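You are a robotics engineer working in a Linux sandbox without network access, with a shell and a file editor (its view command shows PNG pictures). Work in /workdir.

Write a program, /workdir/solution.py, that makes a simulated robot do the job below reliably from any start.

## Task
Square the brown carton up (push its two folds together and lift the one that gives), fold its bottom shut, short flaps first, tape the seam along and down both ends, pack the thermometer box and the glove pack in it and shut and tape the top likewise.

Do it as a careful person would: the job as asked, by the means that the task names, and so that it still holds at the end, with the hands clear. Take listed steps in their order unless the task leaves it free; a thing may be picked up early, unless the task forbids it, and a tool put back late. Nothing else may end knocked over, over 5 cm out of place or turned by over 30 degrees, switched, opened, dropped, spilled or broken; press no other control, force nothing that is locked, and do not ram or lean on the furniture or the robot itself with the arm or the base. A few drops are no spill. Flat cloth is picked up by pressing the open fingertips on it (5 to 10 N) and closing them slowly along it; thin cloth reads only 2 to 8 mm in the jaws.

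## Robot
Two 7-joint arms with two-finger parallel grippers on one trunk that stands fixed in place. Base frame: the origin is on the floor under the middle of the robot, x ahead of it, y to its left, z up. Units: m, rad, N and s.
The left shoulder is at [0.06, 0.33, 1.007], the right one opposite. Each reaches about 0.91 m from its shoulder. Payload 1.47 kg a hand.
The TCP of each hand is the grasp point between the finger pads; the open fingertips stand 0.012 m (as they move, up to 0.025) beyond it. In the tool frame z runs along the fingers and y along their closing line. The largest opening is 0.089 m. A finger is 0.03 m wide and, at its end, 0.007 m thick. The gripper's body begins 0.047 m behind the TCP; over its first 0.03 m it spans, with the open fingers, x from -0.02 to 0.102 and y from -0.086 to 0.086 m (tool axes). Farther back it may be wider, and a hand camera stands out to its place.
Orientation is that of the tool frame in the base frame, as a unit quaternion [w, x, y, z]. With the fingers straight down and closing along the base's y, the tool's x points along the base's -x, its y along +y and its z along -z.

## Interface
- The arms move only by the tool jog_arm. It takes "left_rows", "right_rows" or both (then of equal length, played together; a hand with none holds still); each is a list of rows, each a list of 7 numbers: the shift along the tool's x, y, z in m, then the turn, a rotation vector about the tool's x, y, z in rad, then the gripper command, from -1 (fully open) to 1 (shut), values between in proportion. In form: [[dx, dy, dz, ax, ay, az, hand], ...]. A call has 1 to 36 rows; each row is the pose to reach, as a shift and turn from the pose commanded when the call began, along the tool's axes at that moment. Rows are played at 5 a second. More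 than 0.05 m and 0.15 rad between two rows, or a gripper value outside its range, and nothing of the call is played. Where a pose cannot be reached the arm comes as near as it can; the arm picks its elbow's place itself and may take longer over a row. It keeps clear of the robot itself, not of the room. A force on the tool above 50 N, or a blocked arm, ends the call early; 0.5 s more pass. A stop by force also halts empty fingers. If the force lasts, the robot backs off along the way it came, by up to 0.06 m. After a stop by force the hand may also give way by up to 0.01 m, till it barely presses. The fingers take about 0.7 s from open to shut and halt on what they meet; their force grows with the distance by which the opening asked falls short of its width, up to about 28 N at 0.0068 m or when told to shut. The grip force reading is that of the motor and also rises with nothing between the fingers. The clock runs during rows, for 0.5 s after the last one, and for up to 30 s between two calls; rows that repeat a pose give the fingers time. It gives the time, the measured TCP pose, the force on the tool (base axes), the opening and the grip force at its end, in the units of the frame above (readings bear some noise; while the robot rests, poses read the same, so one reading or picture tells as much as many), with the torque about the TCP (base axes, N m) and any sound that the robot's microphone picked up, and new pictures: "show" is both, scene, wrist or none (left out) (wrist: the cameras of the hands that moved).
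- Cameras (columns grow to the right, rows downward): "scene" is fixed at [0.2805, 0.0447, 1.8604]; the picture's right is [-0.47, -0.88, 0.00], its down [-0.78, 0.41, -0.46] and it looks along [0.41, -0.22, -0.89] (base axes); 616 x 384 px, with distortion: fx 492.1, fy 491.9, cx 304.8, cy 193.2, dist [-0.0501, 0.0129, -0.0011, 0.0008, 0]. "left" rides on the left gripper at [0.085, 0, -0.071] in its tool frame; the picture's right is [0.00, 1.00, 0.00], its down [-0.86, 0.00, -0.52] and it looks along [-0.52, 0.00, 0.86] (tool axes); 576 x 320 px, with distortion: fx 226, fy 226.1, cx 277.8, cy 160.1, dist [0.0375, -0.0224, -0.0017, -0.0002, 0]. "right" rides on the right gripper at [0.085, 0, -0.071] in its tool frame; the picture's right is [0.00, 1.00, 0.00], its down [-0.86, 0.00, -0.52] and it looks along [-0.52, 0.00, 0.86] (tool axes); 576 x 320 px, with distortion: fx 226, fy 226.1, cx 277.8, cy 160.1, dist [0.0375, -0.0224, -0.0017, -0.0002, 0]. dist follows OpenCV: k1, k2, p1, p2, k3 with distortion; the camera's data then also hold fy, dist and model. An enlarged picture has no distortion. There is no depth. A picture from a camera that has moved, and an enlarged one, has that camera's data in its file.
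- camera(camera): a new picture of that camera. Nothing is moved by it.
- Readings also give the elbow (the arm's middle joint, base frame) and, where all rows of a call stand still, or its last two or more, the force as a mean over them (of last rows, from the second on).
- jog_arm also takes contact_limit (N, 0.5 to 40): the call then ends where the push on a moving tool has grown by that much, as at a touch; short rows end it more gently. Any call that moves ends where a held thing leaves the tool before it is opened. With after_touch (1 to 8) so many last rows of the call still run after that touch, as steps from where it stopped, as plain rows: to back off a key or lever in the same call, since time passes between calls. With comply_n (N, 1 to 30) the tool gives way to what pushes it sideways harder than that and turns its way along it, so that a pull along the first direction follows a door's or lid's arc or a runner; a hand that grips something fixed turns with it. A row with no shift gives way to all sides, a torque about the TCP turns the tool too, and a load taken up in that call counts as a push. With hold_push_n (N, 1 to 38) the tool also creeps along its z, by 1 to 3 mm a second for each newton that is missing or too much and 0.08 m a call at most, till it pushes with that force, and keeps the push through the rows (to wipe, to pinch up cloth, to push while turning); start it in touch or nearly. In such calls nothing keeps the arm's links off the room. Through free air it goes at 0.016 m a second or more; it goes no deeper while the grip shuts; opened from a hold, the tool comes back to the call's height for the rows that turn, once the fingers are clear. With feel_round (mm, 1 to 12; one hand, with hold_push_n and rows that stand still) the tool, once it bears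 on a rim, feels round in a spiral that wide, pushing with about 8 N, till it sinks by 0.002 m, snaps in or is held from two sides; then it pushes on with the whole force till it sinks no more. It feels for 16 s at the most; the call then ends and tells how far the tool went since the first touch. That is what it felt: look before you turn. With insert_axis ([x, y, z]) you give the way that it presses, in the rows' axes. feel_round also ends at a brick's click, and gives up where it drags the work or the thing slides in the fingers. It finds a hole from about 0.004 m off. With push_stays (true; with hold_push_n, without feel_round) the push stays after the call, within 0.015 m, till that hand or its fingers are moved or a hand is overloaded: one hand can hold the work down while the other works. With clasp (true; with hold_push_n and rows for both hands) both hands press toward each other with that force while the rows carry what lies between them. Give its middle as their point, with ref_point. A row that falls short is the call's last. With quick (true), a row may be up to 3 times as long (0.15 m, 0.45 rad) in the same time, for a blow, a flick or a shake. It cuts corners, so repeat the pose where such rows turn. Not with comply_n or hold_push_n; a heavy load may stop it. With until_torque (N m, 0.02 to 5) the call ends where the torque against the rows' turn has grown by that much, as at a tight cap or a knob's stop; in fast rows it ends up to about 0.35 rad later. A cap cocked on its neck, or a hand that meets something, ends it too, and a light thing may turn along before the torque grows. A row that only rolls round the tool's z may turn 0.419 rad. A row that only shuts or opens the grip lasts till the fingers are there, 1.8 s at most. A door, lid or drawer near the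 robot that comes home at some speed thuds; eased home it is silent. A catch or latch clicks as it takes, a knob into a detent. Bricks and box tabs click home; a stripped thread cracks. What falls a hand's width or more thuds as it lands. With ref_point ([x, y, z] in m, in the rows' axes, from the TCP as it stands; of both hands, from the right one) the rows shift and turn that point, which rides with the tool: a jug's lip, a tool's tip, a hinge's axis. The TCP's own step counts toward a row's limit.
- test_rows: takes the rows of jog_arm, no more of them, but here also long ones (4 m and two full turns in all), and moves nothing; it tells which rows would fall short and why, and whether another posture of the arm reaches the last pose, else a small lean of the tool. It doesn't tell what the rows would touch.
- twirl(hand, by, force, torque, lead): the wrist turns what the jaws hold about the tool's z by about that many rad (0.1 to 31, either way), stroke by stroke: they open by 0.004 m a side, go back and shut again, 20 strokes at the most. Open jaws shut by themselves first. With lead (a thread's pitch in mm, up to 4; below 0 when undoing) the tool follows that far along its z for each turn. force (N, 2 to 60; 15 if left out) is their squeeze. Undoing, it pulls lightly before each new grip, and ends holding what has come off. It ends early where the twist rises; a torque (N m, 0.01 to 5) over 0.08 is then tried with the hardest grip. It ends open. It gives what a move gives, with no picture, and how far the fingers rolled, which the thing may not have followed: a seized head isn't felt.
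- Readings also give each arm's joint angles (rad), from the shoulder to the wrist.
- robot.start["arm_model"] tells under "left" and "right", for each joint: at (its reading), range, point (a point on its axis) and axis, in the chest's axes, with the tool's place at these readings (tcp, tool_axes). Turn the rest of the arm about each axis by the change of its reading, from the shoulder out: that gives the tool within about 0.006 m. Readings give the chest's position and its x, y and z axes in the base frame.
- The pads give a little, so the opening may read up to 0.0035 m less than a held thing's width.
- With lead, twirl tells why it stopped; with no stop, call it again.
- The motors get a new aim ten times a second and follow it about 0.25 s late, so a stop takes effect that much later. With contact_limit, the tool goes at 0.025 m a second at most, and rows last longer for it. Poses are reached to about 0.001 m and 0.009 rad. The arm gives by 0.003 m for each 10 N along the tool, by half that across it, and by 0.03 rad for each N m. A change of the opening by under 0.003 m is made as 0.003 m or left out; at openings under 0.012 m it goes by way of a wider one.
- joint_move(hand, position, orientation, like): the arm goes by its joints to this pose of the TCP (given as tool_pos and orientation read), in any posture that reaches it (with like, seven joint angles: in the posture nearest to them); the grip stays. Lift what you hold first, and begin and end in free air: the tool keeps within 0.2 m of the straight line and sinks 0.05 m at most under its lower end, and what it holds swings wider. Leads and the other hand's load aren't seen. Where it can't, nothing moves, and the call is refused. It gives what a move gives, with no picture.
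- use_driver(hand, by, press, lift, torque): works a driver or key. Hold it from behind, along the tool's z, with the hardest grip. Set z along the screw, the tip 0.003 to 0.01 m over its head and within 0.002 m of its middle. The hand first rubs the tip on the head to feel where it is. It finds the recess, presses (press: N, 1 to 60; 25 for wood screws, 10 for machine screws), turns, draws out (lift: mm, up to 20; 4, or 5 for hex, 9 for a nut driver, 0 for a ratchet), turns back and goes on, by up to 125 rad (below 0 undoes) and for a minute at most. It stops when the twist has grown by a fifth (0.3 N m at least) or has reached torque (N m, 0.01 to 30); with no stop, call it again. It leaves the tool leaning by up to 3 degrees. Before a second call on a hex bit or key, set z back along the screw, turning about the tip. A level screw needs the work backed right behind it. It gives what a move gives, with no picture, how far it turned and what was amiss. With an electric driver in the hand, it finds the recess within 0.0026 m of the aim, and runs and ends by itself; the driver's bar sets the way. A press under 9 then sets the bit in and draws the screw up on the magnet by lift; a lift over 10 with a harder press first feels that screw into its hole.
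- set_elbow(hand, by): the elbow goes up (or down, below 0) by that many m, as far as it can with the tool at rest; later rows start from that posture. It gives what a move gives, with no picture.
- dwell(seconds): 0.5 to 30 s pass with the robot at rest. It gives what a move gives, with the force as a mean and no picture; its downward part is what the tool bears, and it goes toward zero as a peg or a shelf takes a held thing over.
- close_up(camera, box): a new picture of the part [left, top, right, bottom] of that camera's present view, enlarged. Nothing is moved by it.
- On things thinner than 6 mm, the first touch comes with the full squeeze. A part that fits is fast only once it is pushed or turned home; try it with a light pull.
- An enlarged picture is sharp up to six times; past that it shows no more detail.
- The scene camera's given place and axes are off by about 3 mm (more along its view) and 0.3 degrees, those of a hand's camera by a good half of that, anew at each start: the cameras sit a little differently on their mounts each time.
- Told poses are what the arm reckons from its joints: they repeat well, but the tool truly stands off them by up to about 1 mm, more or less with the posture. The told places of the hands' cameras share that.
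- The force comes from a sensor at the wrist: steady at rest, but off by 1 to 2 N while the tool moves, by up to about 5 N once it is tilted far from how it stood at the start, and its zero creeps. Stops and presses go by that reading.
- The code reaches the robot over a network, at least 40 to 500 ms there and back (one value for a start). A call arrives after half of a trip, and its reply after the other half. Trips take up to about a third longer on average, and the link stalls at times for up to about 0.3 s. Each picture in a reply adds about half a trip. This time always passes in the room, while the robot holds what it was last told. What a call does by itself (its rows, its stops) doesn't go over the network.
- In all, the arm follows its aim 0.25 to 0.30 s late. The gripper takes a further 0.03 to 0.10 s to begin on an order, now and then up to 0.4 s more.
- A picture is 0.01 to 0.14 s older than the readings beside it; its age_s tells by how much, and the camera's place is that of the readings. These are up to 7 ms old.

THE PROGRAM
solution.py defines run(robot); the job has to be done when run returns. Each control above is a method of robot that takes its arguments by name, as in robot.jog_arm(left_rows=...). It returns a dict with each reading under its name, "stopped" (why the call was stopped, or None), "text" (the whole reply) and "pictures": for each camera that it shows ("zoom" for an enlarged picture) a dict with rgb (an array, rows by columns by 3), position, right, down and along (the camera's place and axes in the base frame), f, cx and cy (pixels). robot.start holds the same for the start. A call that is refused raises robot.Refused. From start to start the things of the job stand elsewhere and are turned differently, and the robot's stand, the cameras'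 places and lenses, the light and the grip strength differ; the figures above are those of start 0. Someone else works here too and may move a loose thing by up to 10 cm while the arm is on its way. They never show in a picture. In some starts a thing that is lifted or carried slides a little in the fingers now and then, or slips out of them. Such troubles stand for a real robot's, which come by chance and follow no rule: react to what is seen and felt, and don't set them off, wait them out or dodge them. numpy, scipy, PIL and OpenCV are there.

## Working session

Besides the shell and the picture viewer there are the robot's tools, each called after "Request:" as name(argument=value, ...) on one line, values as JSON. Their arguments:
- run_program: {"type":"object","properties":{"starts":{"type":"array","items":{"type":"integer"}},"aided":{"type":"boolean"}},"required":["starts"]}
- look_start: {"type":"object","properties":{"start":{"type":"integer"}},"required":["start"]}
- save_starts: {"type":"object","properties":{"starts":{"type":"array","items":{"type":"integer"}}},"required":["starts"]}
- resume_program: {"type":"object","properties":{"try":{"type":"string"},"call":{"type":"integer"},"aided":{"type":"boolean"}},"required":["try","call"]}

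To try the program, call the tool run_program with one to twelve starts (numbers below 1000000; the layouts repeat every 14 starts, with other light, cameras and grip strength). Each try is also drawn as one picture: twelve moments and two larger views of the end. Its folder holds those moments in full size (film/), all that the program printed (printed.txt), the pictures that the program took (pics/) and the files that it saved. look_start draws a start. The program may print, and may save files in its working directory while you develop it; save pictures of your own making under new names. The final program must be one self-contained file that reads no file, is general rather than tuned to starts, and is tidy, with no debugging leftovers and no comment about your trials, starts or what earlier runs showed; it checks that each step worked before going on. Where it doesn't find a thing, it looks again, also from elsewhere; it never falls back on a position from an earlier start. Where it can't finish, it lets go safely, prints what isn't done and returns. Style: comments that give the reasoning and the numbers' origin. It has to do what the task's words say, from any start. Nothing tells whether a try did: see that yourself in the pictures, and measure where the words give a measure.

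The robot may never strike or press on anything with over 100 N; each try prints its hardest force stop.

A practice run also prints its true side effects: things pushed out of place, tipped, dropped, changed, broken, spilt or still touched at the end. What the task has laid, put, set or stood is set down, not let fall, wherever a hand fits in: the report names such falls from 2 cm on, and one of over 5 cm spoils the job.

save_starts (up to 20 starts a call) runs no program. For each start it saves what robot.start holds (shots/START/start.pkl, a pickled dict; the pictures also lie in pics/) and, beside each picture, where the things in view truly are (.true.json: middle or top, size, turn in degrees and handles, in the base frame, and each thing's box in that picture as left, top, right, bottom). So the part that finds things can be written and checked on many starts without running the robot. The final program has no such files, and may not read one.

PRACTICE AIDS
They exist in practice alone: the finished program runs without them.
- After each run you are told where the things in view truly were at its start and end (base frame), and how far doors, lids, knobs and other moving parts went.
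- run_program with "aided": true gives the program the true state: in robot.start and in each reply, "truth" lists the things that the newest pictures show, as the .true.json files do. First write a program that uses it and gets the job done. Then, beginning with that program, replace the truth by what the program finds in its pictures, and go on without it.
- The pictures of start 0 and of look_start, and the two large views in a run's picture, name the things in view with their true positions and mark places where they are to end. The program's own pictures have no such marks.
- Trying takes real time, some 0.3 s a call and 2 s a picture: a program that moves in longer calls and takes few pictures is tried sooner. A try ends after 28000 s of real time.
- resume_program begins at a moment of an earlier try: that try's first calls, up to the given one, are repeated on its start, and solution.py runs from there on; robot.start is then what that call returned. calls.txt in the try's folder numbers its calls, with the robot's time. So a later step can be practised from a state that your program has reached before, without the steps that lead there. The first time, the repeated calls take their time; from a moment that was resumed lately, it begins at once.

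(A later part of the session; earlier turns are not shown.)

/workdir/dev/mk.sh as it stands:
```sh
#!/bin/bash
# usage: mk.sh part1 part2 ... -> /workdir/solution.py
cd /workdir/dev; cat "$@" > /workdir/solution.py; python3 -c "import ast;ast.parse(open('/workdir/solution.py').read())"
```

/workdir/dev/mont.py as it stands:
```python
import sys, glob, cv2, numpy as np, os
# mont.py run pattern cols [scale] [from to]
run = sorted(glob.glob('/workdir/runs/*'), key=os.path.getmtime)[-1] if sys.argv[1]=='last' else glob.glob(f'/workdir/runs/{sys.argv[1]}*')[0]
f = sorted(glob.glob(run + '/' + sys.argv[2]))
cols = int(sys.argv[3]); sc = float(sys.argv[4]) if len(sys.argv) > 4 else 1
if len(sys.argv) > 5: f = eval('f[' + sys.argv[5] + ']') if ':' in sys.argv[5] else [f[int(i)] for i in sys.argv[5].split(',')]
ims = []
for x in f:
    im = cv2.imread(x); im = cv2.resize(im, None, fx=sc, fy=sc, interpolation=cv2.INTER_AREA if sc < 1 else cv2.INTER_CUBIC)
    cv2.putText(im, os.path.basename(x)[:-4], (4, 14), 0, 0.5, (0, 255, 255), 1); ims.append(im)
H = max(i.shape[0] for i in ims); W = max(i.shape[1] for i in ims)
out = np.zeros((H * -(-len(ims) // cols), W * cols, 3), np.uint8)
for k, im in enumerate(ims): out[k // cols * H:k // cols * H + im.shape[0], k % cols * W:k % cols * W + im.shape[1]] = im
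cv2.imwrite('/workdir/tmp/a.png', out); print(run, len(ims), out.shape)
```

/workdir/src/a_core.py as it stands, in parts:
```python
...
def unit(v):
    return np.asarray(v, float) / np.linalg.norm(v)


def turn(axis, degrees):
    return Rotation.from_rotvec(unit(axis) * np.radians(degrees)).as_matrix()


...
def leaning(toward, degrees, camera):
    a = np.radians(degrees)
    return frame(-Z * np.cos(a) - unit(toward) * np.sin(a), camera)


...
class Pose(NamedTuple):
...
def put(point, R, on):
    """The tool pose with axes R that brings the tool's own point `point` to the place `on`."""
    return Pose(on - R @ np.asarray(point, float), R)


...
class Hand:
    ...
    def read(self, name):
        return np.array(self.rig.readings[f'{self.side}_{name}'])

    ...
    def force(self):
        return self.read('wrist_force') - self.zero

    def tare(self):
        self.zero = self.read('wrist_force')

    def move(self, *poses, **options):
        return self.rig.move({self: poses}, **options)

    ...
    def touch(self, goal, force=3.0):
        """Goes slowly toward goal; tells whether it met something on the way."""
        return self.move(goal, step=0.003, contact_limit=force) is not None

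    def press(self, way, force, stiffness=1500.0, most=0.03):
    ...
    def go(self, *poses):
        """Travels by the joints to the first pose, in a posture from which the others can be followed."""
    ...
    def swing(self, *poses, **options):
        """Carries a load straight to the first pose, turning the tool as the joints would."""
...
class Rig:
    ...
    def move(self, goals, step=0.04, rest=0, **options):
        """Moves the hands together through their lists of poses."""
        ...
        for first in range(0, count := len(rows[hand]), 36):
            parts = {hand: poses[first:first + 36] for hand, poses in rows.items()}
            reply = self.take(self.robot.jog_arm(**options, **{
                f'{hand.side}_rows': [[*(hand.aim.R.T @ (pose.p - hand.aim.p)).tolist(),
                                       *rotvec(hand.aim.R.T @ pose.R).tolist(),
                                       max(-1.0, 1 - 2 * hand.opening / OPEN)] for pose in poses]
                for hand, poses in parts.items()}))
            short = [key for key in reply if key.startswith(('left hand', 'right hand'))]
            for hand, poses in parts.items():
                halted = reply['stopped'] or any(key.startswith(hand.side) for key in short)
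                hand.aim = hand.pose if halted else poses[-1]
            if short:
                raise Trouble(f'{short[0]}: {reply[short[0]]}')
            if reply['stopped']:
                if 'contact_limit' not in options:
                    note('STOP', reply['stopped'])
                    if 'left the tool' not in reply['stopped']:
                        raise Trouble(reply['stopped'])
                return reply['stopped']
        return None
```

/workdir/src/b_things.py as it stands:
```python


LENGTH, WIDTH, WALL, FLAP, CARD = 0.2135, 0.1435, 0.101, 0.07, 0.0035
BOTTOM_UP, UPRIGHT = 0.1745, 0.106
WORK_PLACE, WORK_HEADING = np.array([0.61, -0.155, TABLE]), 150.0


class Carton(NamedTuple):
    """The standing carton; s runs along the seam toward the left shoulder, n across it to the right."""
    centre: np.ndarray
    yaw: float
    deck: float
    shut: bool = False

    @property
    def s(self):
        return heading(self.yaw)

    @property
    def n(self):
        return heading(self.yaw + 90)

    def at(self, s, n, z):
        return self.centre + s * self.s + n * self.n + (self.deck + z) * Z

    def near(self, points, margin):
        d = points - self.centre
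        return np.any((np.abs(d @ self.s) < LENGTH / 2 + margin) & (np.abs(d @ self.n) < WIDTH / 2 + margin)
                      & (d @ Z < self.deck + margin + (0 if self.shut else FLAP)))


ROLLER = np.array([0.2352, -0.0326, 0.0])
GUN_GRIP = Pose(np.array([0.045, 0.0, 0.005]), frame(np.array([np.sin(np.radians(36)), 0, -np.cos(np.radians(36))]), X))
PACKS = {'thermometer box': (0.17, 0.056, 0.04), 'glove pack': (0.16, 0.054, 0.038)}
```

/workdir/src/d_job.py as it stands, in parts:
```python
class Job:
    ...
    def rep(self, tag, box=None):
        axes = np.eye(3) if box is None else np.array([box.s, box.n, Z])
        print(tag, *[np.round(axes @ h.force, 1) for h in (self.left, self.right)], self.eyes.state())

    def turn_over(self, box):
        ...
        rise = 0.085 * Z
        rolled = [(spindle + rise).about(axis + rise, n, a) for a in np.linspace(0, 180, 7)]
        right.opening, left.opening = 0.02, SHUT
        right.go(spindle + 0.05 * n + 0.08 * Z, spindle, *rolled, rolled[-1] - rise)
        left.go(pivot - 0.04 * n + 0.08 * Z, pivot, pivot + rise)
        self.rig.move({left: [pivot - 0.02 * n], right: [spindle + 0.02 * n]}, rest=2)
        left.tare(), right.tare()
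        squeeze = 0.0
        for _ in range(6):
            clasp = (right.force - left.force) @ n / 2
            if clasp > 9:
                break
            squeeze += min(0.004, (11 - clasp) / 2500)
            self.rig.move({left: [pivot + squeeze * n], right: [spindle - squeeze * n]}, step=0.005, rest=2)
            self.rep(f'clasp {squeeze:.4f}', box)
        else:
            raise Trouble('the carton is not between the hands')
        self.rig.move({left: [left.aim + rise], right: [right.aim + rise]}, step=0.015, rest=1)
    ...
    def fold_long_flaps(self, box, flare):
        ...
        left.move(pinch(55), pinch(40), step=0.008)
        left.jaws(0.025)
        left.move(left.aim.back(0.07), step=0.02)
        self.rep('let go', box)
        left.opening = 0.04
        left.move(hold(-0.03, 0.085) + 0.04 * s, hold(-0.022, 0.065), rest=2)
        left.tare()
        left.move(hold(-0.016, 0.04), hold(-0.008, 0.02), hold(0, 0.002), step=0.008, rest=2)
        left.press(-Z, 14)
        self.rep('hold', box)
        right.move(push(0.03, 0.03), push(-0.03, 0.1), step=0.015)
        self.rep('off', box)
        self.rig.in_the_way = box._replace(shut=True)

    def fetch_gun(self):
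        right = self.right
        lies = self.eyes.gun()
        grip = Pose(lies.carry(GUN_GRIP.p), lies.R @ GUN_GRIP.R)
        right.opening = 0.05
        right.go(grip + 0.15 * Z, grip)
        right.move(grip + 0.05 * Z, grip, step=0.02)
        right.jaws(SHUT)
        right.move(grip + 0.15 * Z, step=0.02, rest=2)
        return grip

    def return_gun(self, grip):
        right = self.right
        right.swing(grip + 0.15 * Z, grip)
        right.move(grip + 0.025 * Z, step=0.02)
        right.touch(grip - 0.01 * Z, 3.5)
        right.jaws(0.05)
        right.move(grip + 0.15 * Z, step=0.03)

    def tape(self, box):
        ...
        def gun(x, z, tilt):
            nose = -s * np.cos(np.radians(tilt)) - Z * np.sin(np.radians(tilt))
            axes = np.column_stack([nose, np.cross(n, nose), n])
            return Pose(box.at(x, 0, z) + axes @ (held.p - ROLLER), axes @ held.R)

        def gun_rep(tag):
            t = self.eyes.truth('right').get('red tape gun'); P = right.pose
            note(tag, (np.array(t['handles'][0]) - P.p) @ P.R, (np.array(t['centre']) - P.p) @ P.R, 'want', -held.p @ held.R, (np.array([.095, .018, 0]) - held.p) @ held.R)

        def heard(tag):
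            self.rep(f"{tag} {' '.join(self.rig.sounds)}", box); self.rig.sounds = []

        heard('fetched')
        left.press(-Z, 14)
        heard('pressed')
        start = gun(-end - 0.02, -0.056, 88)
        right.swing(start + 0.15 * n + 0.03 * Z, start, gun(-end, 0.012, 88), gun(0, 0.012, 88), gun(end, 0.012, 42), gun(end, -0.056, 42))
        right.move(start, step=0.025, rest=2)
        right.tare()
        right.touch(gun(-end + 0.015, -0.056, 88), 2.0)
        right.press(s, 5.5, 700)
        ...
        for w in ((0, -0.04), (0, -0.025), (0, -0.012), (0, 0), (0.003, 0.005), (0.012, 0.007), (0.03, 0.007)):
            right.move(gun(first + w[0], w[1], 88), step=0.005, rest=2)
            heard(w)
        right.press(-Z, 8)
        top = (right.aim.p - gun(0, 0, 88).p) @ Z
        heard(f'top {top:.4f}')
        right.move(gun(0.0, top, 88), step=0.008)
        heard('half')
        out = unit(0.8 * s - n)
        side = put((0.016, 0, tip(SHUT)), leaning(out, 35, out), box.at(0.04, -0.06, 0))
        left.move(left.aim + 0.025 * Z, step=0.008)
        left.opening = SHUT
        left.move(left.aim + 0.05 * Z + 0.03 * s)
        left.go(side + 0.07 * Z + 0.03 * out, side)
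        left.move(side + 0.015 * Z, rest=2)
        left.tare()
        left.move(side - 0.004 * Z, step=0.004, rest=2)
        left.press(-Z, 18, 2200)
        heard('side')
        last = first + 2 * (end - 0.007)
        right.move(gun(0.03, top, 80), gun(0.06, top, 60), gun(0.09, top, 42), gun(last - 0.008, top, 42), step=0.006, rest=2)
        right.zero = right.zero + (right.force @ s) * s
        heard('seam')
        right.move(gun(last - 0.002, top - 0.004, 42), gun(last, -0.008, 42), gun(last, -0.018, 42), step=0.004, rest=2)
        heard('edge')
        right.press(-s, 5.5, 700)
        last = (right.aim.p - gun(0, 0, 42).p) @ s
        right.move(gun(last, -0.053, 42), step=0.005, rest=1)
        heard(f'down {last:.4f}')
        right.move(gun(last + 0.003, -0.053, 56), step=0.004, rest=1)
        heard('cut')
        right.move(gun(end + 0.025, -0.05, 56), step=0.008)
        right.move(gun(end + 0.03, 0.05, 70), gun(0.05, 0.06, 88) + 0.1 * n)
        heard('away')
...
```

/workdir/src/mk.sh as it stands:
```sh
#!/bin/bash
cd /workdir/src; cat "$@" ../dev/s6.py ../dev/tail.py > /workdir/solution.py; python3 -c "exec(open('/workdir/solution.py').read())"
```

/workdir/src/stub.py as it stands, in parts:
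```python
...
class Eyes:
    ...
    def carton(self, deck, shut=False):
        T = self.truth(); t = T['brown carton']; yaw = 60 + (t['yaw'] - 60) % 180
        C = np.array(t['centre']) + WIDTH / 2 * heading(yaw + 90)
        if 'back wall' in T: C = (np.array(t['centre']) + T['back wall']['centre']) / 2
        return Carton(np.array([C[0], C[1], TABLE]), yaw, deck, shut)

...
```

Request:
resume_program(try="041_start6", call=279, aided=true)

```text
start 6: the program ran to its end; ended at 717 s after 38 calls; force stops 0; side effects: pc carton front top is still touched; pc gun is still touched; picture: runs/043_start6/film.png
truly, at the start (base frame, m): brown carton middle [0.618, -0.161, 0.722], turned -89.0 degrees; thermometer box middle [0.674, 0.044, 0.74], turned -2.0 degrees; brown carton inside top [0.574, -0.162, 0.793], turned -89.0 degrees; glove pack middle [0.681, 0.152, 0.739], turned 1.0 degrees; brown carton back bottom flap middle [0.535, -0.302, 0.731], turned to 0.0 degrees (shut 90.0, open 0.0); brown carton front bottom flap middle [0.532, -0.163, 0.722], turned to 0.0 degrees (shut 90.0, open 0.0); brown carton left bottom flap middle [0.535, -0.127, 0.728], turned to 0.0 degrees (shut 90.0, open 0.0); pleated filter middle [0.65, 0.25, 0.731], turned 180.0 degrees; brown carton back wall middle [0.621, -0.301, 0.731], turned to 178.0 degrees (shut 90.0, open 0.0); brown carton left wall middle [0.617, -0.126, 0.728], turned to 2.0 degrees (shut 90.0, open 0.0); pleated filter middle [0.65, 0.335, 0.731], turned 180.0 degrees; filter cover middle [0.745, 0.243, 0.732], turned 180.0 degrees; brown carton left top flap middle [0.7, -0.124, 0.728], turned to 0.0 degrees (shut 90.0, open 0.0)
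truly, at the end (base frame, m): brown carton middle [0.618, -0.053, 0.772], turned -17.0 degrees; glove pack middle [0.6, -0.12, 0.786], turned -17.0 degrees; brown carton front top flap middle [0.607, -0.087, 0.823], turned to 90.1 degrees (shut 90.0, open 0.0); red tape gun middle [0.45, -0.07, 0.958], turned -19.0 degrees; brown carton left top flap middle [0.525, -0.101, 0.819], turned to 89.7 degrees (shut 90.0, open 0.0); brown carton back top flap middle [0.58, -0.154, 0.823], turned to 89.9 degrees (shut 90.0, open 0.0); brown carton right top flap middle [0.662, -0.14, 0.819], turned to 89.7 degrees (shut 90.0, open 0.0); brown carton left wall middle [0.491, -0.089, 0.772], turned to 92.6 degrees (shut 90.0, open 0.0); brown carton back wall middle [0.569, -0.188, 0.772], turned to 87.4 degrees (shut 90.0, open 0.0); brown carton back bottom flap middle [0.58, -0.154, 0.722], turned to 90.1 degrees (shut 90.0, open 0.0); pleated filter middle [0.65, 0.25, 0.731], turned 180.0 degrees; filter cover middle [0.745, 0.243, 0.732], turned 180.0 degrees; pleated filter middle [0.65, 0.335, 0.731], turned 180.0 degrees; filter cover middle [0.745, 0.335, 0.732], turned 180.0 degrees
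truly, parts that move: brown carton back bottom flap turns from 90 (shut) to 0 (open) degrees: 0 at the start, 0 to 90.1 on the way, 90.1 at the end; brown carton front bottom flap turns from 90 (shut) to 0 (open) degrees: 0 at the start, 0 to 0 on the way, 0 at the end; brown carton left bottom flap turns from 90 (shut) to 0 (open) degrees: 0 at the start, 0 to 0 on the way, 0 at the end; brown carton back wall turns from 90 (shut) to 0 (open) degrees: 178 at the start, 87.4 to 178 on the way, 87.4 at the end; brown carton left wall turns from 90 (shut) to 0 (open) degrees: 2 at the start, 2 to 92.6 on the way, 92.6 at the end; brown carton left top flap turns from 90 (shut) to 0 (open) degrees: 0 at the start, 0 to 90 on the way, 89.7 at the end; brown carton back top flap turns from 90 (shut) to 0 (open) degrees: 88.8 at the start, 84.9 to 90 on the way, 89.9 at the end; brown carton front top flap turns from 90 (shut) to 0 (open) degrees: 90 at the start, 86.6 to 90.3 on the way, 90.1 at the end
resumed [ 1.2 -2.1 11.6] [ 0.3  0.1 -0.3] bT=89 fT=90 lT=90 rT=90 rw=92 F=[0.626, -0.056, 0.772] -19.0 t90
fetched  [ 1.3 -2.2 12. ] [ 0.9  0.4 -4.9] bT=89 fT=90 lT=90 rT=90 rw=92 F=[0.626, -0.057, 0.772] -19.0 t90
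pressed  [ 2.  -2.6 13.5] [ 1.   0.5 -5. ] bT=89 fT=90 lT=90 rT=90 rw=92 F=[0.626, -0.057, 0.772] -19.0 t90
wall -0.1107 rip [ 1.7 -1.4  6. ] [-5.4  0.3  0. ] bT=85 fT=87 lT=90 rT=90 rw=92 F=[0.626, -0.057, 0.772] -19.0 t90
(0, -0.04) snap rip [ 1.9 -1.5  5.9] [-5.2  0.  -0.4] bT=85 fT=87 lT=90 rT=90 rw=92 F=[0.625, -0.056, 0.772] -18.0 t90
(0, -0.025)  [ 2.  -1.3  6. ] [-4.9  0.3 -0.7] bT=85 fT=87 lT=90 rT=90 rw=92 F=[0.625, -0.056, 0.772] -18.0 t90
(0, -0.012) rip [ 2.  -1.3  6. ] [-4.6 -0.1 -0.9] bT=85 fT=87 lT=90 rT=90 rw=92 F=[0.625, -0.056, 0.772] -18.0 t90
(0, 0)  [ 2.  -1.2  5.9] [-3.2  0.1  2. ] bT=85 fT=87 lT=90 rT=90 rw=92 F=[0.625, -0.056, 0.772] -18.0 t90
(0.003, 0.005)  [ 2.1 -1.4  6.1] [-4.2 -0.1  0.1] bT=85 fT=87 lT=90 rT=90 rw=92 F=[0.625, -0.056, 0.772] -18.0 t90
(0.012, 0.007) rip [0.7 0.1 3.7] [-3.9  0.3  3.8] bT=86 fT=90 lT=90 rT=90 rw=92 F=[0.622, -0.054, 0.772] -17.0 t90
(0.03, 0.007) rip [-0.7  1.4  2.4] [-1.2 -0.4  6.7] bT=90 fT=90 lT=90 rT=90 rw=92 F=[0.617, -0.052, 0.772] -17.0 t90
top 0.0053  [-0.8  1.4  2.3] [-1.3 -0.5  8.5] bT=90 fT=90 lT=90 rT=90 rw=92 F=[0.617, -0.052, 0.772] -17.0 t90
half rip rip [-0.8  0.9  2.4] [-1.6  0.4  9.1] bT=90 fT=90 lT=90 rT=90 rw=92 F=[0.617, -0.052, 0.772] -17.0 t90
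side  [ 6.9 -1.7 16.5] [-1.4 -0.3  8.4] bT=90 fT=90 lT=90 rT=90 rw=92 F=[0.617, -0.052, 0.772] -17.0 t90
seam rip rip rip rip rip rip [ 7.4 -1.7 17.9] [-0.   0.5  5.6] bT=90 fT=90 lT=90 rT=90 rw=92 F=[0.617, -0.053, 0.772] -17.0 t90
edge  [ 6.7 -1.7 17.3] [ 1.1 -0.1 15.1] bT=90 fT=90 lT=90 rT=90 rw=93 F=[0.618, -0.053, 0.772] -17.0 t90
EXC Trouble('the right hand finds nothing firm to press on') [('run', 658), ('main', 648), ('tape', 633), ('press', 218)]
```

```bash
cd /workdir/src
python3 - <<'E'
p='/workdir/src/a_core.py'; t=open(p).read()
t=t.replace("""            for hand, poses in parts.items():
                halted = reply['stopped'] or any(key.startswith(hand.side) for key in short)
                hand.aim = hand.pose if halted else poses[-1]
""","""            for hand in (self.left, self.right):
                if reply['stopped'] or any(key.startswith(hand.side) for key in short):
                    hand.aim = hand.pose
                elif hand in parts:
                    hand.aim = parts[hand][-1]
""")
t=t.replace("for _ in range(6):\n            missing","for _ in range(9):\n            missing")
open(p,'w').write(t)
p='/workdir/src/d_job.py'; t=open(p).read()
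a=t.index("        heard('fetched')"); b=t.index("        out = unit(0.8 * s - n)")
t=t[:a]+"""        left.press(-Z, 14)
        start = gun(-end - 0.02, -DEPTH, 88)
        right.swing(start + 0.15 * n + 0.03 * Z, start, gun(-end, 0.012, 88), gun(0, 0.012, 88), gun(end, 0.012, 42), gun(end, -0.056, 42))
        right.move(start, step=0.025)
        right.move(gun(-end - 0.006, -DEPTH, 88), step=0.005, rest=2)
        right.tare()
        right.press(s, 5.5, 750)
        first = (right.aim.p - gun(0, 0, 88).p) @ s
        heard(f'wall {first:.4f}')
        for z in (-0.044, -0.038, -0.03, -0.02, -0.004):
            right.move(gun(first, z, 88), step=0.005, rest=2)
            heard(z)
        right.move(gun(first - 0.006, 0.004, 88), gun(first - 0.004, 0.016, 88), gun(first + 0.012, 0.016, 88), step=0.005, rest=2)
        heard('over')
        right.press(-Z, 8)
        top = (right.aim.p - gun(0, 0, 88).p) @ Z
        heard(f'top {top:.4f}')
        right.move(gun(0.0, top, 88), step=0.008)
        heard('half')
"""+t[b:]
a=t.index("        right.move(gun(0.03, top, 80)"); b=t.index("        right.press(-s, 5.5, 700)")
t=t[:a]+"""        right.move(gun(0.03, top, 80), gun(0.06, top, 60), gun(0.09, top, 42), gun(last - 0.008, top, 42), step=0.006, rest=2)
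        heard('seam')
        right.move(gun(last + 0.004, top + 0.003, 42), gun(last + 0.016, top, 42), gun(last + 0.016, -0.008, 42), step=0.005, rest=2)
        heard('edge')
        right.tare()
"""+t[b:]
t=t.replace("right.press(-s, 5.5, 700)","right.press(-s, 5.5, 750)\n        heard('wall2')")
t="DEPTH=0.048\n"+t
open(p,'w').write(t)
E
cat > t1.py <<'E'
def main(robot):
    j=Job(robot); L,R=j.left,j.right
    box=j.eyes.carton(UPRIGHT,True); j.rig.in_the_way=box
    grip=j.fetch_gun()
    j.tape(box)
    L.go(L.home)
    j.return_gun(grip)
    s,n=box.s,box.n
    P=put((0.085,0,-0.071),leaning(-s,5,-s),box.at(-0.2,0,0.13))
    R.go(P); robot.camera(camera='right')
    R.go(R.home)
    P=put((0.085,0,-0.071),leaning(s,15,s),box.at(0.24,0,0.13))
    L.go(P); robot.camera(camera='left')
E
./mk.sh a_core.py b_things.py stub.py d_job.py t1.py
```

```text
(no output)
```

Request:
resume_program(try="041_start6", call=279, aided=true)

```text
start 6: the program ran to its end; ended at 766 s after 55 calls; force stops 0; side effects: none; picture: runs/044_start6/film.png
truly, at the start (base frame, m): brown carton middle [0.618, -0.161, 0.722], turned -89.0 degrees; thermometer box middle [0.674, 0.044, 0.74], turned -2.0 degrees; brown carton inside top [0.574, -0.162, 0.793], turned -89.0 degrees; glove pack middle [0.681, 0.152, 0.739], turned 1.0 degrees; brown carton back bottom flap middle [0.535, -0.302, 0.731], turned to 0.0 degrees (shut 90.0, open 0.0); brown carton front bottom flap middle [0.532, -0.163, 0.722], turned to 0.0 degrees (shut 90.0, open 0.0); brown carton left bottom flap middle [0.535, -0.127, 0.728], turned to 0.0 degrees (shut 90.0, open 0.0); pleated filter middle [0.65, 0.25, 0.731], turned 180.0 degrees; brown carton back wall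 middle [0.621, -0.301, 0.731], turned to 178.0 degrees (shut 90.0, open 0.0); brown carton left wall middle [0.617, -0.126, 0.728], turned to 2.0 degrees (shut 90.0, open 0.0); pleated filter middle [0.65, 0.335, 0.731], turned 180.0 degrees; filter cover middle [0.745, 0.243, 0.732], turned 180.0 degrees; brown carton left top flap middle [0.7, -0.124, 0.728], turned to 0.0 degrees (shut 90.0, open 0.0)
truly, at the end (base frame, m): brown carton middle [0.629, -0.058, 0.772], turned -18.0 degrees; glove pack middle [0.61, -0.125, 0.786], turned -18.0 degrees; brown carton left top flap middle [0.536, -0.105, 0.82], turned to 88.6 degrees (shut 90.0, open 0.0); brown carton left wall middle [0.503, -0.092, 0.772], turned to 92.5 degrees (shut 90.0, open 0.0); brown carton back top flap middle [0.588, -0.166, 0.845], turned to 51.8 degrees (shut 90.0, open 0.0); brown carton front top flap middle [0.621, -0.085, 0.845], turned to 52.7 degrees (shut 90.0, open 0.0); brown carton back wall middle [0.579, -0.192, 0.772], turned to 87.5 degrees (shut 90.0, open 0.0); brown carton right top flap middle [0.673, -0.145, 0.82], turned to 88.6 degrees (shut 90.0, open 0.0); pleated filter middle [0.65, 0.25, 0.731], turned 180.0 degrees
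truly, parts that move: brown carton back bottom flap turns from 90 (shut) to 0 (open) degrees: 0 at the start, 0 to 90 on the way, 90 at the end; brown carton front bottom flap turns from 90 (shut) to 0 (open) degrees: 0 at the start, 0 to 0 on the way, 0 at the end; brown carton left bottom flap turns from 90 (shut) to 0 (open) degrees: 0 at the start, 0 to 0 on the way, 0 at the end; brown carton back wall turns from 90 (shut) to 0 (open) degrees: 178 at the start, 87.4 to 178 on the way, 87.5 at the end; brown carton left wall turns from 90 (shut) to 0 (open) degrees: 2 at the start, 2 to 92.6 on the way, 92.5 at the end; brown carton left top flap turns from 90 (shut) to 0 (open) degrees: 0 at the start, 0 to 90 on the way, 88.6 at the end; brown carton back top flap turns from 90 (shut) to 0 (open) degrees: 88.8 at the start, 48.9 to 89 on the way, 51.8 at the end; brown carton front top flap turns from 90 (shut) to 0 (open) degrees: 90 at the start, 52.7 to 90.3 on the way, 52.7 at the end
wall -0.1108  [ 2.2 -2.8 13.6] [-5.1  0.   0.4] bT=89 fT=90 lT=90 rT=90 rw=92 F=[0.626, -0.057, 0.772] -19.0 t90
-0.044  [ 2.2 -2.8 13.6] [-5.4  0.8 -0.6] bT=89 fT=90 lT=90 rT=90 rw=92 F=[0.626, -0.057, 0.772] -19.0 t90
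-0.038  [ 2.3 -2.8 13.7] [-4.6  0.2 -0.8] bT=89 fT=90 lT=90 rT=90 rw=92 F=[0.626, -0.057, 0.772] -19.0 t90
-0.03  [ 2.2 -3.  13.7] [-4.8  0.1 -0.9] bT=89 fT=90 lT=90 rT=90 rw=92 F=[0.626, -0.057, 0.772] -19.0 t90
-0.02  [ 2.6 -2.8 13.7] [-5.   0.1 -0.7] bT=89 fT=90 lT=90 rT=90 rw=92 F=[0.626, -0.057, 0.772] -19.0 t90
-0.004  [ 2.3 -2.7 13.6] [-4.4  0.2  0.1] bT=89 fT=90 lT=90 rT=90 rw=92 F=[0.626, -0.057, 0.772] -19.0 t90
over  [ 2.2 -2.7 13.4] [ 0.2 -0.  -0.2] bT=89 fT=90 lT=90 rT=90 rw=92 F=[0.626, -0.057, 0.772] -19.0 t90
top 0.0085  [ 1.7 -2.6 13.2] [0.2 0.5 7.7] bT=89 fT=90 lT=90 rT=90 rw=92 F=[0.626, -0.057, 0.772] -19.0 t90
half  [ 1.6 -2.5 13.2] [-0.9 -0.1  7.5] bT=89 fT=90 lT=90 rT=90 rw=92 F=[0.626, -0.057, 0.772] -19.0 t90
side  [ 7.5 -2.1 18. ] [-0.5  0.2  7.1] bT=52 fT=90 lT=90 rT=90 rw=92 F=[0.626, -0.056, 0.772] -19.0 t90
seam  [ 6.1 -1.5 17.5] [2.8 1.2 4. ] bT=49 fT=90 lT=90 rT=90 rw=92 F=[0.626, -0.057, 0.772] -19.0 t90
edge  [ 6.  -1.5 17.6] [ 0.4  0.7 -0.1] bT=49 fT=90 lT=90 rT=90 rw=93 F=[0.626, -0.057, 0.772] -19.0 t90
wall2 rip [ 0.5  0.2 15.2] [ 5.9 -0.4  0. ] bT=49 fT=90 lT=90 rT=90 rw=93 F=[0.628, -0.058, 0.772] -18.0 t90
down 0.1120 rip snap rip [ 0.1  0.3 15.1] [ 5.  -0.5  0.3] bT=49 fT=90 lT=90 rT=90 rw=92 F=[0.628, -0.058, 0.772] -18.0 t90
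cut snap [-2.2  0.6 14.4] [8.1 0.  3.1] bT=49 fT=88 lT=90 rT=90 rw=92 F=[0.629, -0.058, 0.772] -18.0 t90
away  [-1.5  0.6 15. ] [-0.1 -0.3 -0.7] bT=52 fT=88 lT=89 rT=90 rw=92 F=[0.63, -0.058, 0.772] -18.0 t90
```

```bash
cd /workdir; ls runs/044_start6/pics; python3 dev/mont.py 044 'pics/*.png' 2 1.2 '-2:'
```

```text
346_scene.json
346_scene.png
347_scene.json
347_scene.png
400_right.json
400_right.png
403_left.json
403_left.png
/workdir/runs/044_start6 2 (384, 1382, 3)
```

View /workdir/tmp/a.png

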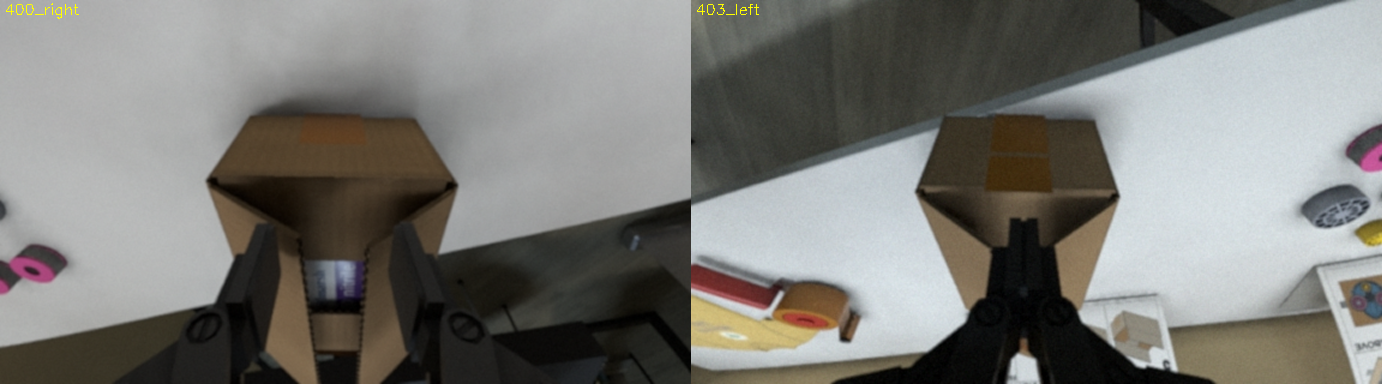

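```bash
cd /workdir; for r in 034 035 036 037 038; do echo "== $r"; head -c 1800 runs/${r}_start6/printed.txt | cut -c1-170; tail -1 runs/${r}_start6/calls.txt; done; cat dev/e21.py dev/e22.py | cut -c1-220
```

```text
== 034
(-0.03, 0.004) [ 0.9 -0.8 13.2] [-0.8  0.4  9.4] [-29.  -3.  10.] []
(-0.01, 0.004) [ 0.8 -0.9 13.3] [-1.5  0.2  9.3] [-10.  -3.  10.] []
(-0.01, 0.02) [ 1.2 -0.8 13.6] [-0.2  0.2  0.3] [-9. -2. 18.] []
(-0.01, 0.05) [ 1.1 -1.  13.5] [-0.1  0.4 -0.1] [-8. -2. 47.] []
side [ 1.1 -0.9 13.5] [-0.4  0.   0.3] [-9. 59. 48.] []
side [ 1.1 -0.9 13.4] [-0.1  0.1  0.4] [ -9. 158.  49.] []
['brown carton', 'thermometer box', 'inside', 'glove pack', 'right bottom flap', 'front bottom flap', 'back bottom flap', 'red tape gun', 'right wall', 'left bottom flap'
167 350.2 s close_up
== 035
bBf=90 bw=87 fBf=90 lBf=90 lw=93 rBf=90 rw=93 C=[0.618, -0.065, 0.841] yaw=160.0 tilt=90
bBf=90 bw=87 fBf=90 lBf=90 lw=93 rBf=90 rw=93 C=[0.618, -0.065, 0.841] yaw=160.0 tilt=90
bBf=90 bw=87 fBf=90 lBf=90 lw=93 rBf=90 rw=93 C=[0.618, -0.065, 0.841] yaw=160.0 tilt=90
45 (0.6, -0.14)  115:6, 7 ,6 125:ok 135:ok 145:ok 155:ok 165:ok
45 (0.63, -0.14)  115:ok 125:ok 135:ok 145:ok 155:ok 165:1 ,1
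45 (0.61, -0.18)  115:ok 125:ok 135:ok 145:ok 155:ok 165:ok
45 (0.64, -0.18)  115:ok 125:ok 135:ok 145:ok 155:ok 165:1, 2, 7 ,1
35 (0.6, -0.14)  115:ok 125:ok 135:ok 145:ok 155:ok 165:ok
35 (0.63, -0.14)  115:ok 125:ok 135:ok 145:ok 155:ok 165:ok
35 (0.61, -0.18)  115:ok 125:ok 135:ok 145:ok 155:ok 165:ok
35 (0.64, -0.18)  115:ok 125:ok 135:ok 145:ok 155:ok 165:1 ,1
219 374.3 s test_rows
== 036
hold [10.6 -2.1 25. ] [-0.7  0.1  8.7] [-9. -2.  9.] C=[0.619, -0.067, 0.841] yaw=160.0 [('heard', 'rip')]
(0.06, 0.004, 60) [ 9.6 -1.5 24.6] [ 0.2 -0.1  6.8] [58. -3.  9.] C=[0.619, -0.067, 0.841] yaw=160.0 [('heard', 'rip, rip, rip, rip')]
(0.105, 0.004, 42) [ 8.9 -1.2 24.3] [0.4 0.7 7.5] [105.   0.   9.] C=[0.619, -0.067, 0.841] yaw=160.0 [('heard', 'rip, rip')]
(0.115, -0.005, 42) [ 5.4 -0.7 23.2] [0.7 0.4 0.1] [118.  -1.  -8.] C=[0.621, -0.067, 0.841] yaw=160.0 [('heard', 'rip, rip')]
(0.114, -0.025, 42) [ 5.2 -0.6 23.1] [ 2.8  0.4 -0.1] [117.  -1. -29.] C=[0.621, -0.067, 0.841] yaw=160.0 [('heard', 'rip, rip')]
(0.114, -0.05, 42) [ 5.  -0.7 23. ] [ 2.6  0.3 -0.1] [117.  -0. -53.] C=[0.621, -0.067, 0.841] yaw=160.0 [('heard', 'rip, rip')]
(0.114, -0.05, 50) [ 4.9 -1.  23. ] [ 3.8  0.1 -0.4] [118.  -2. -54.] C=[0.622, -0.067, 0.841] yaw=160.0 [('heard', 'snap')]
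(0.117, -0.05, 57) [ 4.7 -0.8 23. ] [ 3.6 -0.1 -0.3] [121.  -1. -53.] C=[0.622, -0.067, 0.841] yaw=160.0 [('heard', 'snap')]
(0.12, -0.05, 65) [ 4.1 -0.7 22.5] [5.9 0.2 4.3] [125.  -1. -50.] C=[0.622, -0.067, 0.841] yaw=160.0 [('heard', 'snap')]
off [ 4.5 -0.9 23. ] [ 0.6 -0.2  0.2] [141.  -1. -51.] C=[0.622, -0.067, 0.841] yaw=160.0 [('heard', 'snap')]
179 391.7 s camera
== 037
(0.112, -0.008, 42) [ 4.5 -0.6 23.5] [ 3.2 -0.3 -0.2] [117.  -1. -13.] C=[0.622, -0.067, 0.841] yaw=160.0 rip
(0.112, -0.018, 42) [ 4.5 -0.6 23.5] [ 3.2 -0.4 -0.2] [117.  -1. -23.] C=[0.622, -0.067, 0.841] yaw=160.0 None
(0.11, -0.03, 42) [ 3.9 -0.6 23.3] [ 3.7 -0.4  0.2] [117.  -1. -35.] C=[0.622, -0.067, 0.841] yaw=160.0 rip
(0.108, -0.042, 42) [ 3.2 -0.4 23.1] [ 4.8 -0.6  0.9] [116.  -2. -47.] C=[0.622, -0.067, 0.841] yaw=160.0 rip
(0.106, -0.054, 42) [ 2.4 -0.3 22.9] [ 5.5 -0.2  0.6] [115.  -1. -59.] C=[0.623, -0.067, 0.841] yaw=161.0 None
(0.106, -0.066, 42) [ 2.3 -0.2 22.9] [ 5.5 -0.5  0.7] [115.  -1. -72.] C=[0.623, -0.067, 0.841] yaw=161.0 None
(0.11, -0.066, 50) [ 0.8 -0.2 22.5] [ 7.9 -0.8  2.7] [118.  -4. -68.] C=[0.623, -0.067, 0.841] yaw=161.0 None
(0.114, -0.066, 57) [-1.4 -0.2 21.7] [12.  -0.2  6.6] [125.  -5. -66.] C=[0.624, -0.067, 0.841] yaw=161.0 None
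off [-0.3 -0.3 22.1] [ 0.1 -0.4  0. ] [142.  -2. -69.] C=[0.624, -0.067, 0.841] yaw=161.0 None
STOP stopped in row 17 (left hand): the force on the tool passed its limit 
178 392.8 s camera
== 038
(0.106, -0.08, 42) [ 7.4 -0.1  1.3] [114.  -2. -82.] None
(0.112, -0.08, 47) [ 7.9 -0.3  1.9] [120.  -3. -82.] None
(0.114, -0.08, 52) [12.5 -0.1  4.6] [125.  -4. -80.] None
(0.118, -0.08, 57) [15.1  0.3  7.8] [130.  -4. -78.] None
(0.13, -0.08, 57) [ 1.1  0.2 -0.2] [132.   0. -82.] None
(0.15, -0.08, 57) [ 0.5 -0.3 -0.7] [152.   0. -83.] None
(0.17, -0.06, 57) [ 0.4 -0.2 -1.1] [173.   0. -63.] None
(0.19, 0, 57) [ 0.2 -0.2 -0.9] [193.   0.  -3.] snap
(0.19, 0.08, 65) [ 0.6 -0.1 -0.8] [192.   0.  78.] None
away [-0.1 -0.7 -0.2] [ -1. 199. 119.] None
186 410.7 s camera
def main(robot):
    global G_R,G_TCP
    b = Bot(robot); A = {h:Arm(START6, h) for h in ('left','right')}
    C,s,n=cframe(b,1); top=0.896
    b.move(left=(b.cmd['left'][0]+0.02*Z,),step=0.005,hold=4); print(angles(b.last))
    b.move(left=(b.cmd['left'][0]+0.08*Z,),hold=8); print(angles(b.last))
    b.jmove('left',[0.5,0.5,1.0],DOWN); pic=b.pic('scene'); zoom_at(b,'scene',pic,C+0.05*Z,0.12); print(angles(b.last))
    p0,R0=b.cmd['right']
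    for beta,gt in ((45,[0.035,0,-0.004]),(35,[0.045,0,0.005])):
      G_TCP=np.array(gt); G_R=frame([np.sin(np.radians(beta)),0,-np.cos(np.radians(beta))],x=X)
      for c in ((.60,-.14),(.63,-.14),(.61,-.18),(.64,-.18)):
        out=''
        for psi in (115,125,135,145,155,165):
            s=rot(Z,psi)@X; n=np.cross(s,-Z); C=np.array([*c,0])
            P=lambda x,z,th: gun_pose(C+x*s+(top+z)*Z,s,th)
            way=[P(-.14,.02,88),P(-.125,-.05,88),P(-.12,.012,88),P(0,.012,88),P(.06,.012,60),P(.115,.012,42),P(.12,-.05,42),P(.125,-.055,65),P(.15,0,65)]
            rows=[[*map(float,R0.T@(p-p0)),*map(float,logm(R0.T@R)),1.0] for p,R in way]
            r=robot.test_rows(right_rows=rows); k=[k for k in r if 'short' in k]
            if k and psi==165 and beta==45 and c[0]==.6: print(r[k[0]])
            import re
            out+=f' {psi}:'+(','.join(re.findall(r'rows? ([0-9, to-]+)',str(r[k[0]])))[:14] if k else 'ok')
        print(beta,c,out)
def main(robot):
    b = Bot(robot); A = {h:Arm(START6, h) for h in ('left','right')}
    C,s,n=cframe(b,1); top=0.896; C[2]=0
    f0={'left':np.array([0.3,0,0]),'right':b.force('right')-9*Z+s}
    def rep(tag):
        r=roller_of(b)-C-top*Z
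        print(tag,*[np.round([(b.force(h)-f0[h])@k for k in (s,n,Z)],1) for h in ('left','right')],np.round([1000*r@k for k in (s,n,Z)]),angles(b.last)[-42:-8],[ (k,v) for k,v in b.last.items() if 'sound' in k or 'heard'
    P=lambda x,z,th: gun_pose(C+x*s+(top+z)*Z,s,th)
    b.cmd['right']=P(-.01,.004,90)
    d=unit(-n+.8*s); R=lean(d,35,d); W=hand_pts(0)@R.T; W=W[:8*3]; p=C+top*Z+0.04*s-0.06*n-W[np.argmin(W[:,2])]
    b.move(left=(b.cmd['left'][0]+0.04*Z,),step=0.01); b.move(left=(b.cmd['left'][0]+0.04*Z-0.1*n+0.03*s,None,1))
    q=best_q(A['left'],p+0.04*Z,R,near=b.joints('left')); swing(b,A['left'],'left',p+0.04*Z-0.03*n,R,q)
    b.move(left=(p+0.01*Z,),hold=2); f0['left']=b.force('left'); b.move(left=(p-0.012*Z,),step=0.004,hold=2); rep('hold')
    for w in (((.03,.004,80),(.06,.004,60)),((.09,.004,42),(.105,.004,42)),((.113,.001,42),(.115,-.005,42)),((.114,-.025,42),),((.114,-.05,42),),((.114,-.05,50),),((.117,-.05,57),),((.12,-.05,65),)):
        b.move(right=[P(*k) for k in w],step=0.006,turn=0.05,hold=2); rep(w[-1])
    b.pic('left'); b.pic('right')
    b.move(right=P(.14,-.05,65),step=0.006,hold=2); rep('off'); b.pic('left');b.pic('right')
    b.move(right=P(.17,.0,65),step=0.01,hold=2); b.move(left=(p+0.05*Z,)); 
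    b.move(left=look_pose(C+0.85*Z+0.11*s,-s+0.7*n-0.6*Z,0.25,Z)); b.pic('left')
```

```bash
cd /workdir/src; sed -n '280,300p' ../runs/044_start6/calls.txt | tr '\n' ';'; cat > t2.py <<'E'
def main(robot):
    j=Job(robot); left,right=j.left,j.right
    box=j.eyes.carton(UPRIGHT,True); s,n=box.s,box.n
    held=GUN_GRIP; end=(LENGTH+CARD)/2+0.012
    def gun(x, z, tilt=88):
        nose = -s * np.cos(np.radians(tilt)) - Z * np.sin(np.radians(tilt))
        axes = np.column_stack([nose, np.cross(n, nose), n])
        return Pose(box.at(x, 0, z) + axes @ (held.p - ROLLER), axes @ held.R)
    def heard(tag):
        print(tag, np.round([right.force@s,right.force@Z],1), ' '.join(j.rig.sounds)); j.rig.sounds=[]
    right.move(gun(-end-0.012,-0.03),step=0.005,rest=2); right.tare()
    for z in (-0.03,-0.01,-0.048,-0.052,-0.056):
        right.move(gun(-end-0.006,z),step=0.005); heard(f'free {z}')
        for x in (-0.114,-0.1108,-0.107):
            right.move(gun(x,z),step=0.003,rest=2); heard(f'   {x}')
        right.move(gun(-end-0.006,z),step=0.005,rest=1)
    heard('end')
    right.move(gun(-0.1108,-0.056),step=0.003,rest=2); heard('again')
    for z in np.arange(-0.052,0,0.004):
        right.move(gun(-0.1108,z),step=0.003,rest=1); heard(f'{z:.3f}')
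E
./mk.sh a_core.py b_things.py stub.py d_job.py t2.py
```

```text
280 627.5 s camera;281 628.0 s camera;282 633.7 s joint_move;283 636.1 s jog_arm;284 638.2 s jog_arm;285 641.0 s jog_arm;286 642.5 s jog_arm;287 648.4 s jog_arm;288 650.7 s jog_arm;289 652.5 s jog_arm;290 654.4 s jog_arm;291 656.0 s jog_arm;292 657.5 s jog_arm;293 658.9 s jog_arm;294 660.4 s jog_arm;295 662.0 s jog_arm;296 663.7 s jog_arm;297 665.5 s jog_arm;298 667.6 s jog_arm;299 670.7 s jog_arm;300 672.4 s jog_arm;
```

Request:
resume_program(try="044_start6", call=289, aided=true)

```text
start 6: the program ran to its end; ended at 722 s after 41 calls; force stops 0; side effects: pc carton back top is still touched; pc carton front top is still touched; pc gun is still touched; picture: runs/045_start6/film.png
truly, at the start (base frame, m): brown carton middle [0.618, -0.161, 0.722], turned -89.0 degrees; thermometer box middle [0.674, 0.044, 0.74], turned -2.0 degrees; brown carton inside top [0.574, -0.162, 0.793], turned -89.0 degrees; glove pack middle [0.681, 0.152, 0.739], turned 1.0 degrees; brown carton back bottom flap middle [0.535, -0.302, 0.731], turned to 0.0 degrees (shut 90.0, open 0.0); brown carton front bottom flap middle [0.532, -0.163, 0.722], turned to 0.0 degrees (shut 90.0, open 0.0); brown carton left bottom flap middle [0.535, -0.127, 0.728], turned to 0.0 degrees (shut 90.0, open 0.0); pleated filter middle [0.65, 0.25, 0.731], turned 180.0 degrees; brown carton back wall middle [0.621, -0.301, 0.731], turned to 178.0 degrees (shut 90.0, open 0.0); brown carton left wall middle [0.617, -0.126, 0.728], turned to 2.0 degrees (shut 90.0, open 0.0); pleated filter middle [0.65, 0.335, 0.731], turned 180.0 degrees; filter cover middle [0.745, 0.243, 0.732], turned 180.0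 degrees; brown carton left top flap middle [0.7, -0.124, 0.728], turned to 0.0 degrees (shut 90.0, open 0.0)
truly, at the end (base frame, m): brown carton middle [0.625, -0.057, 0.772], turned -18.0 degrees; glove pack middle [0.606, -0.124, 0.786], turned -18.0 degrees; brown carton left top flap middle [0.532, -0.103, 0.819], turned to 90.0 degrees (shut 90.0, open 0.0); brown carton back top flap middle [0.585, -0.157, 0.824], turned to 88.9 degrees (shut 90.0, open 0.0); red tape gun middle [0.753, -0.171, 0.964], turned 50.0 degrees; brown carton front top flap middle [0.614, -0.091, 0.823], turned to 90.3 degrees (shut 90.0, open 0.0); brown carton left wall middle [0.498, -0.09, 0.772], turned to 92.5 degrees (shut 90.0, open 0.0); brown carton back wall middle [0.574, -0.191, 0.772], turned to 87.5 degrees (shut 90.0, open 0.0); brown carton right top flap middle [0.668, -0.145, 0.819], turned to 90.0 degrees (shut 90.0, open 0.0); brown carton back bottom flap middle [0.585, -0.157, 0.722], turned to 90.0 degrees (shut 90.0, open 0.0); brown carton right wall middle [0.701, -0.158, 0.772], turned to 92.5 degrees (shut 90.0, open 0.0); carton leaflet middle [1.048, -0.176, 0.853], turned -94.0 degrees; pleated filter middle [0.65, 0.25, 0.731], turned 180.0 degrees; filter cover middle [0.745, 0.243, 0.732], turned 180.0 degrees
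truly, parts that move: brown carton back bottom flap turns from 90 (shut) to 0 (open) degrees: 0 at the start, 0 to 90 on the way, 90 at the end; brown carton front bottom flap turns from 90 (shut) to 0 (open) degrees: 0 at the start, 0 to 0 on the way, 0 at the end; brown carton left bottom flap turns from 90 (shut) to 0 (open) degrees: 0 at the start, 0 to 0 on the way, 0 at the end; brown carton back wall turns from 90 (shut) to 0 (open) degrees: 178 at the start, 87.5 to 178 on the way, 87.5 at the end; brown carton left wall turns from 90 (shut) to 0 (open) degrees: 2 at the start, 2 to 92.5 on the way, 92.5 at the end; brown carton left top flap turns from 90 (shut) to 0 (open) degrees: 0 at the start, 0 to 90 on the way, 90 at the end; brown carton back top flap turns from 90 (shut) to 0 (open) degrees: 88.8 at the start, 88.8 to 89 on the way, 88.9 at the end; brown carton front top flap turns from 90 (shut) to 0 (open) degrees: 90 at the start, 90 to 90.3 on the way, 90.3 at the end
free -0.03 [ 0.6 -0.3] 
   -0.114 [-3.9  0.2] 
   -0.1108 [-5.  -0.1] 
   -0.107 [-6.4  0.1] 
free -0.01 [ 0.6 -0.6] 
   -0.114 [-3.9  0.8] 
   -0.1108 [-4.8  0.4] 
   -0.107 [-5.8  0.6] 
free -0.048 [ 0.2 -0.1] 
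   -0.114 [-3.6  0.2] 
   -0.1108 [-4.9  0.2] 
   -0.107 [-6.1 -0.7] 
free -0.052 [0.3 0.1] 
   -0.114 [-3.8  0.2] 
   -0.1108 [-4.8 -0.7] 
   -0.107 [-6.1 -0.6] 
free -0.056 [0.5 0.1] 
   -0.114 [-3.7 -0.3] 
   -0.1108 [-4.9 -0.5] 
   -0.107 [-6.2 -0.6] 
end [ 0.6 -0.2] 
again [-3.9 -0.3] 
-0.052 [-3.9 -1. ] 
-0.048 [-3.9 -0.8] 
-0.044 [-4.3 -0.9] 
-0.040 [-4.3 -1. ] 
-0.036 [-4.3 -0.9] 
-0.032 [-4.2 -0.6] 
-0.028 [-4. -1.] 
-0.024 [-4.4 -1. ] 
-0.020 [-4.  -0.7] 
-0.016 [-4.3 -1. ] 
-0.012 [-3.9 -0.9] 
-0.008 [-3.6  0. ] 
-0.004 [-3.9 -0.1]
```

```bash
cd /workdir/src; cat > t2.py <<'E'
def main(robot):
    j=Job(robot); left,right=j.left,j.right
    box=j.eyes.carton(UPRIGHT,True); s,n=box.s,box.n
    held=GUN_GRIP; end=(LENGTH+CARD)/2+0.012
    def gun(x, z, tilt=88, yaw=0):
        nose = -s * np.cos(np.radians(tilt)) - Z * np.sin(np.radians(tilt))
        axes = turn(Z,yaw)@np.column_stack([nose, np.cross(n, nose), n])
        return Pose(box.at(x, 0, z) + axes @ (held.p - ROLLER), axes @ held.R)
    def heard(tag):
        print(tag, np.round([right.force@s,right.force@Z],1), np.round(right.read('torque')@np.array([s,n,Z]).T,2), ' '.join(j.rig.sounds)); j.rig.sounds=[]
    right.move(gun(-end-0.012,-0.03),step=0.005,rest=2); right.tare(); heard('free')
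    for tilt,yaw,x in ((88,2.5,-0.11),(88,-2.5,-0.11),(88,5,-0.11),(88,-5,-0.11),(80,0,-0.11),(96,0,-0.11),(105,0,-0.11),(88,0,-0.1)):
        right.move(gun(-end-0.008,-0.03,tilt,yaw),gun(x,-0.03,tilt,yaw),step=0.003,rest=2); heard(f'{tilt} {yaw} {x}')
        right.move(gun(-end-0.008,-0.03,tilt,yaw),step=0.005)
    left.move(left.aim+0.007*Z,rest=2); j.rep('relaxed',box)
    right.move(gun(-end-0.008,-0.045),gun(-0.11,-0.045),step=0.003,rest=2); heard('relaxed')
    right.move(gun(-end-0.02,-0.045),gun(-end-0.02,-0.01),step=0.005,rest=2)
    right.touch(gun(-end+0.015,-0.01),2.0); heard('touch')
    right.press(s,5.5,700); heard('press')
E
./mk.sh a_core.py b_things.py stub.py d_job.py t2.py
```

```text
(no output)
```

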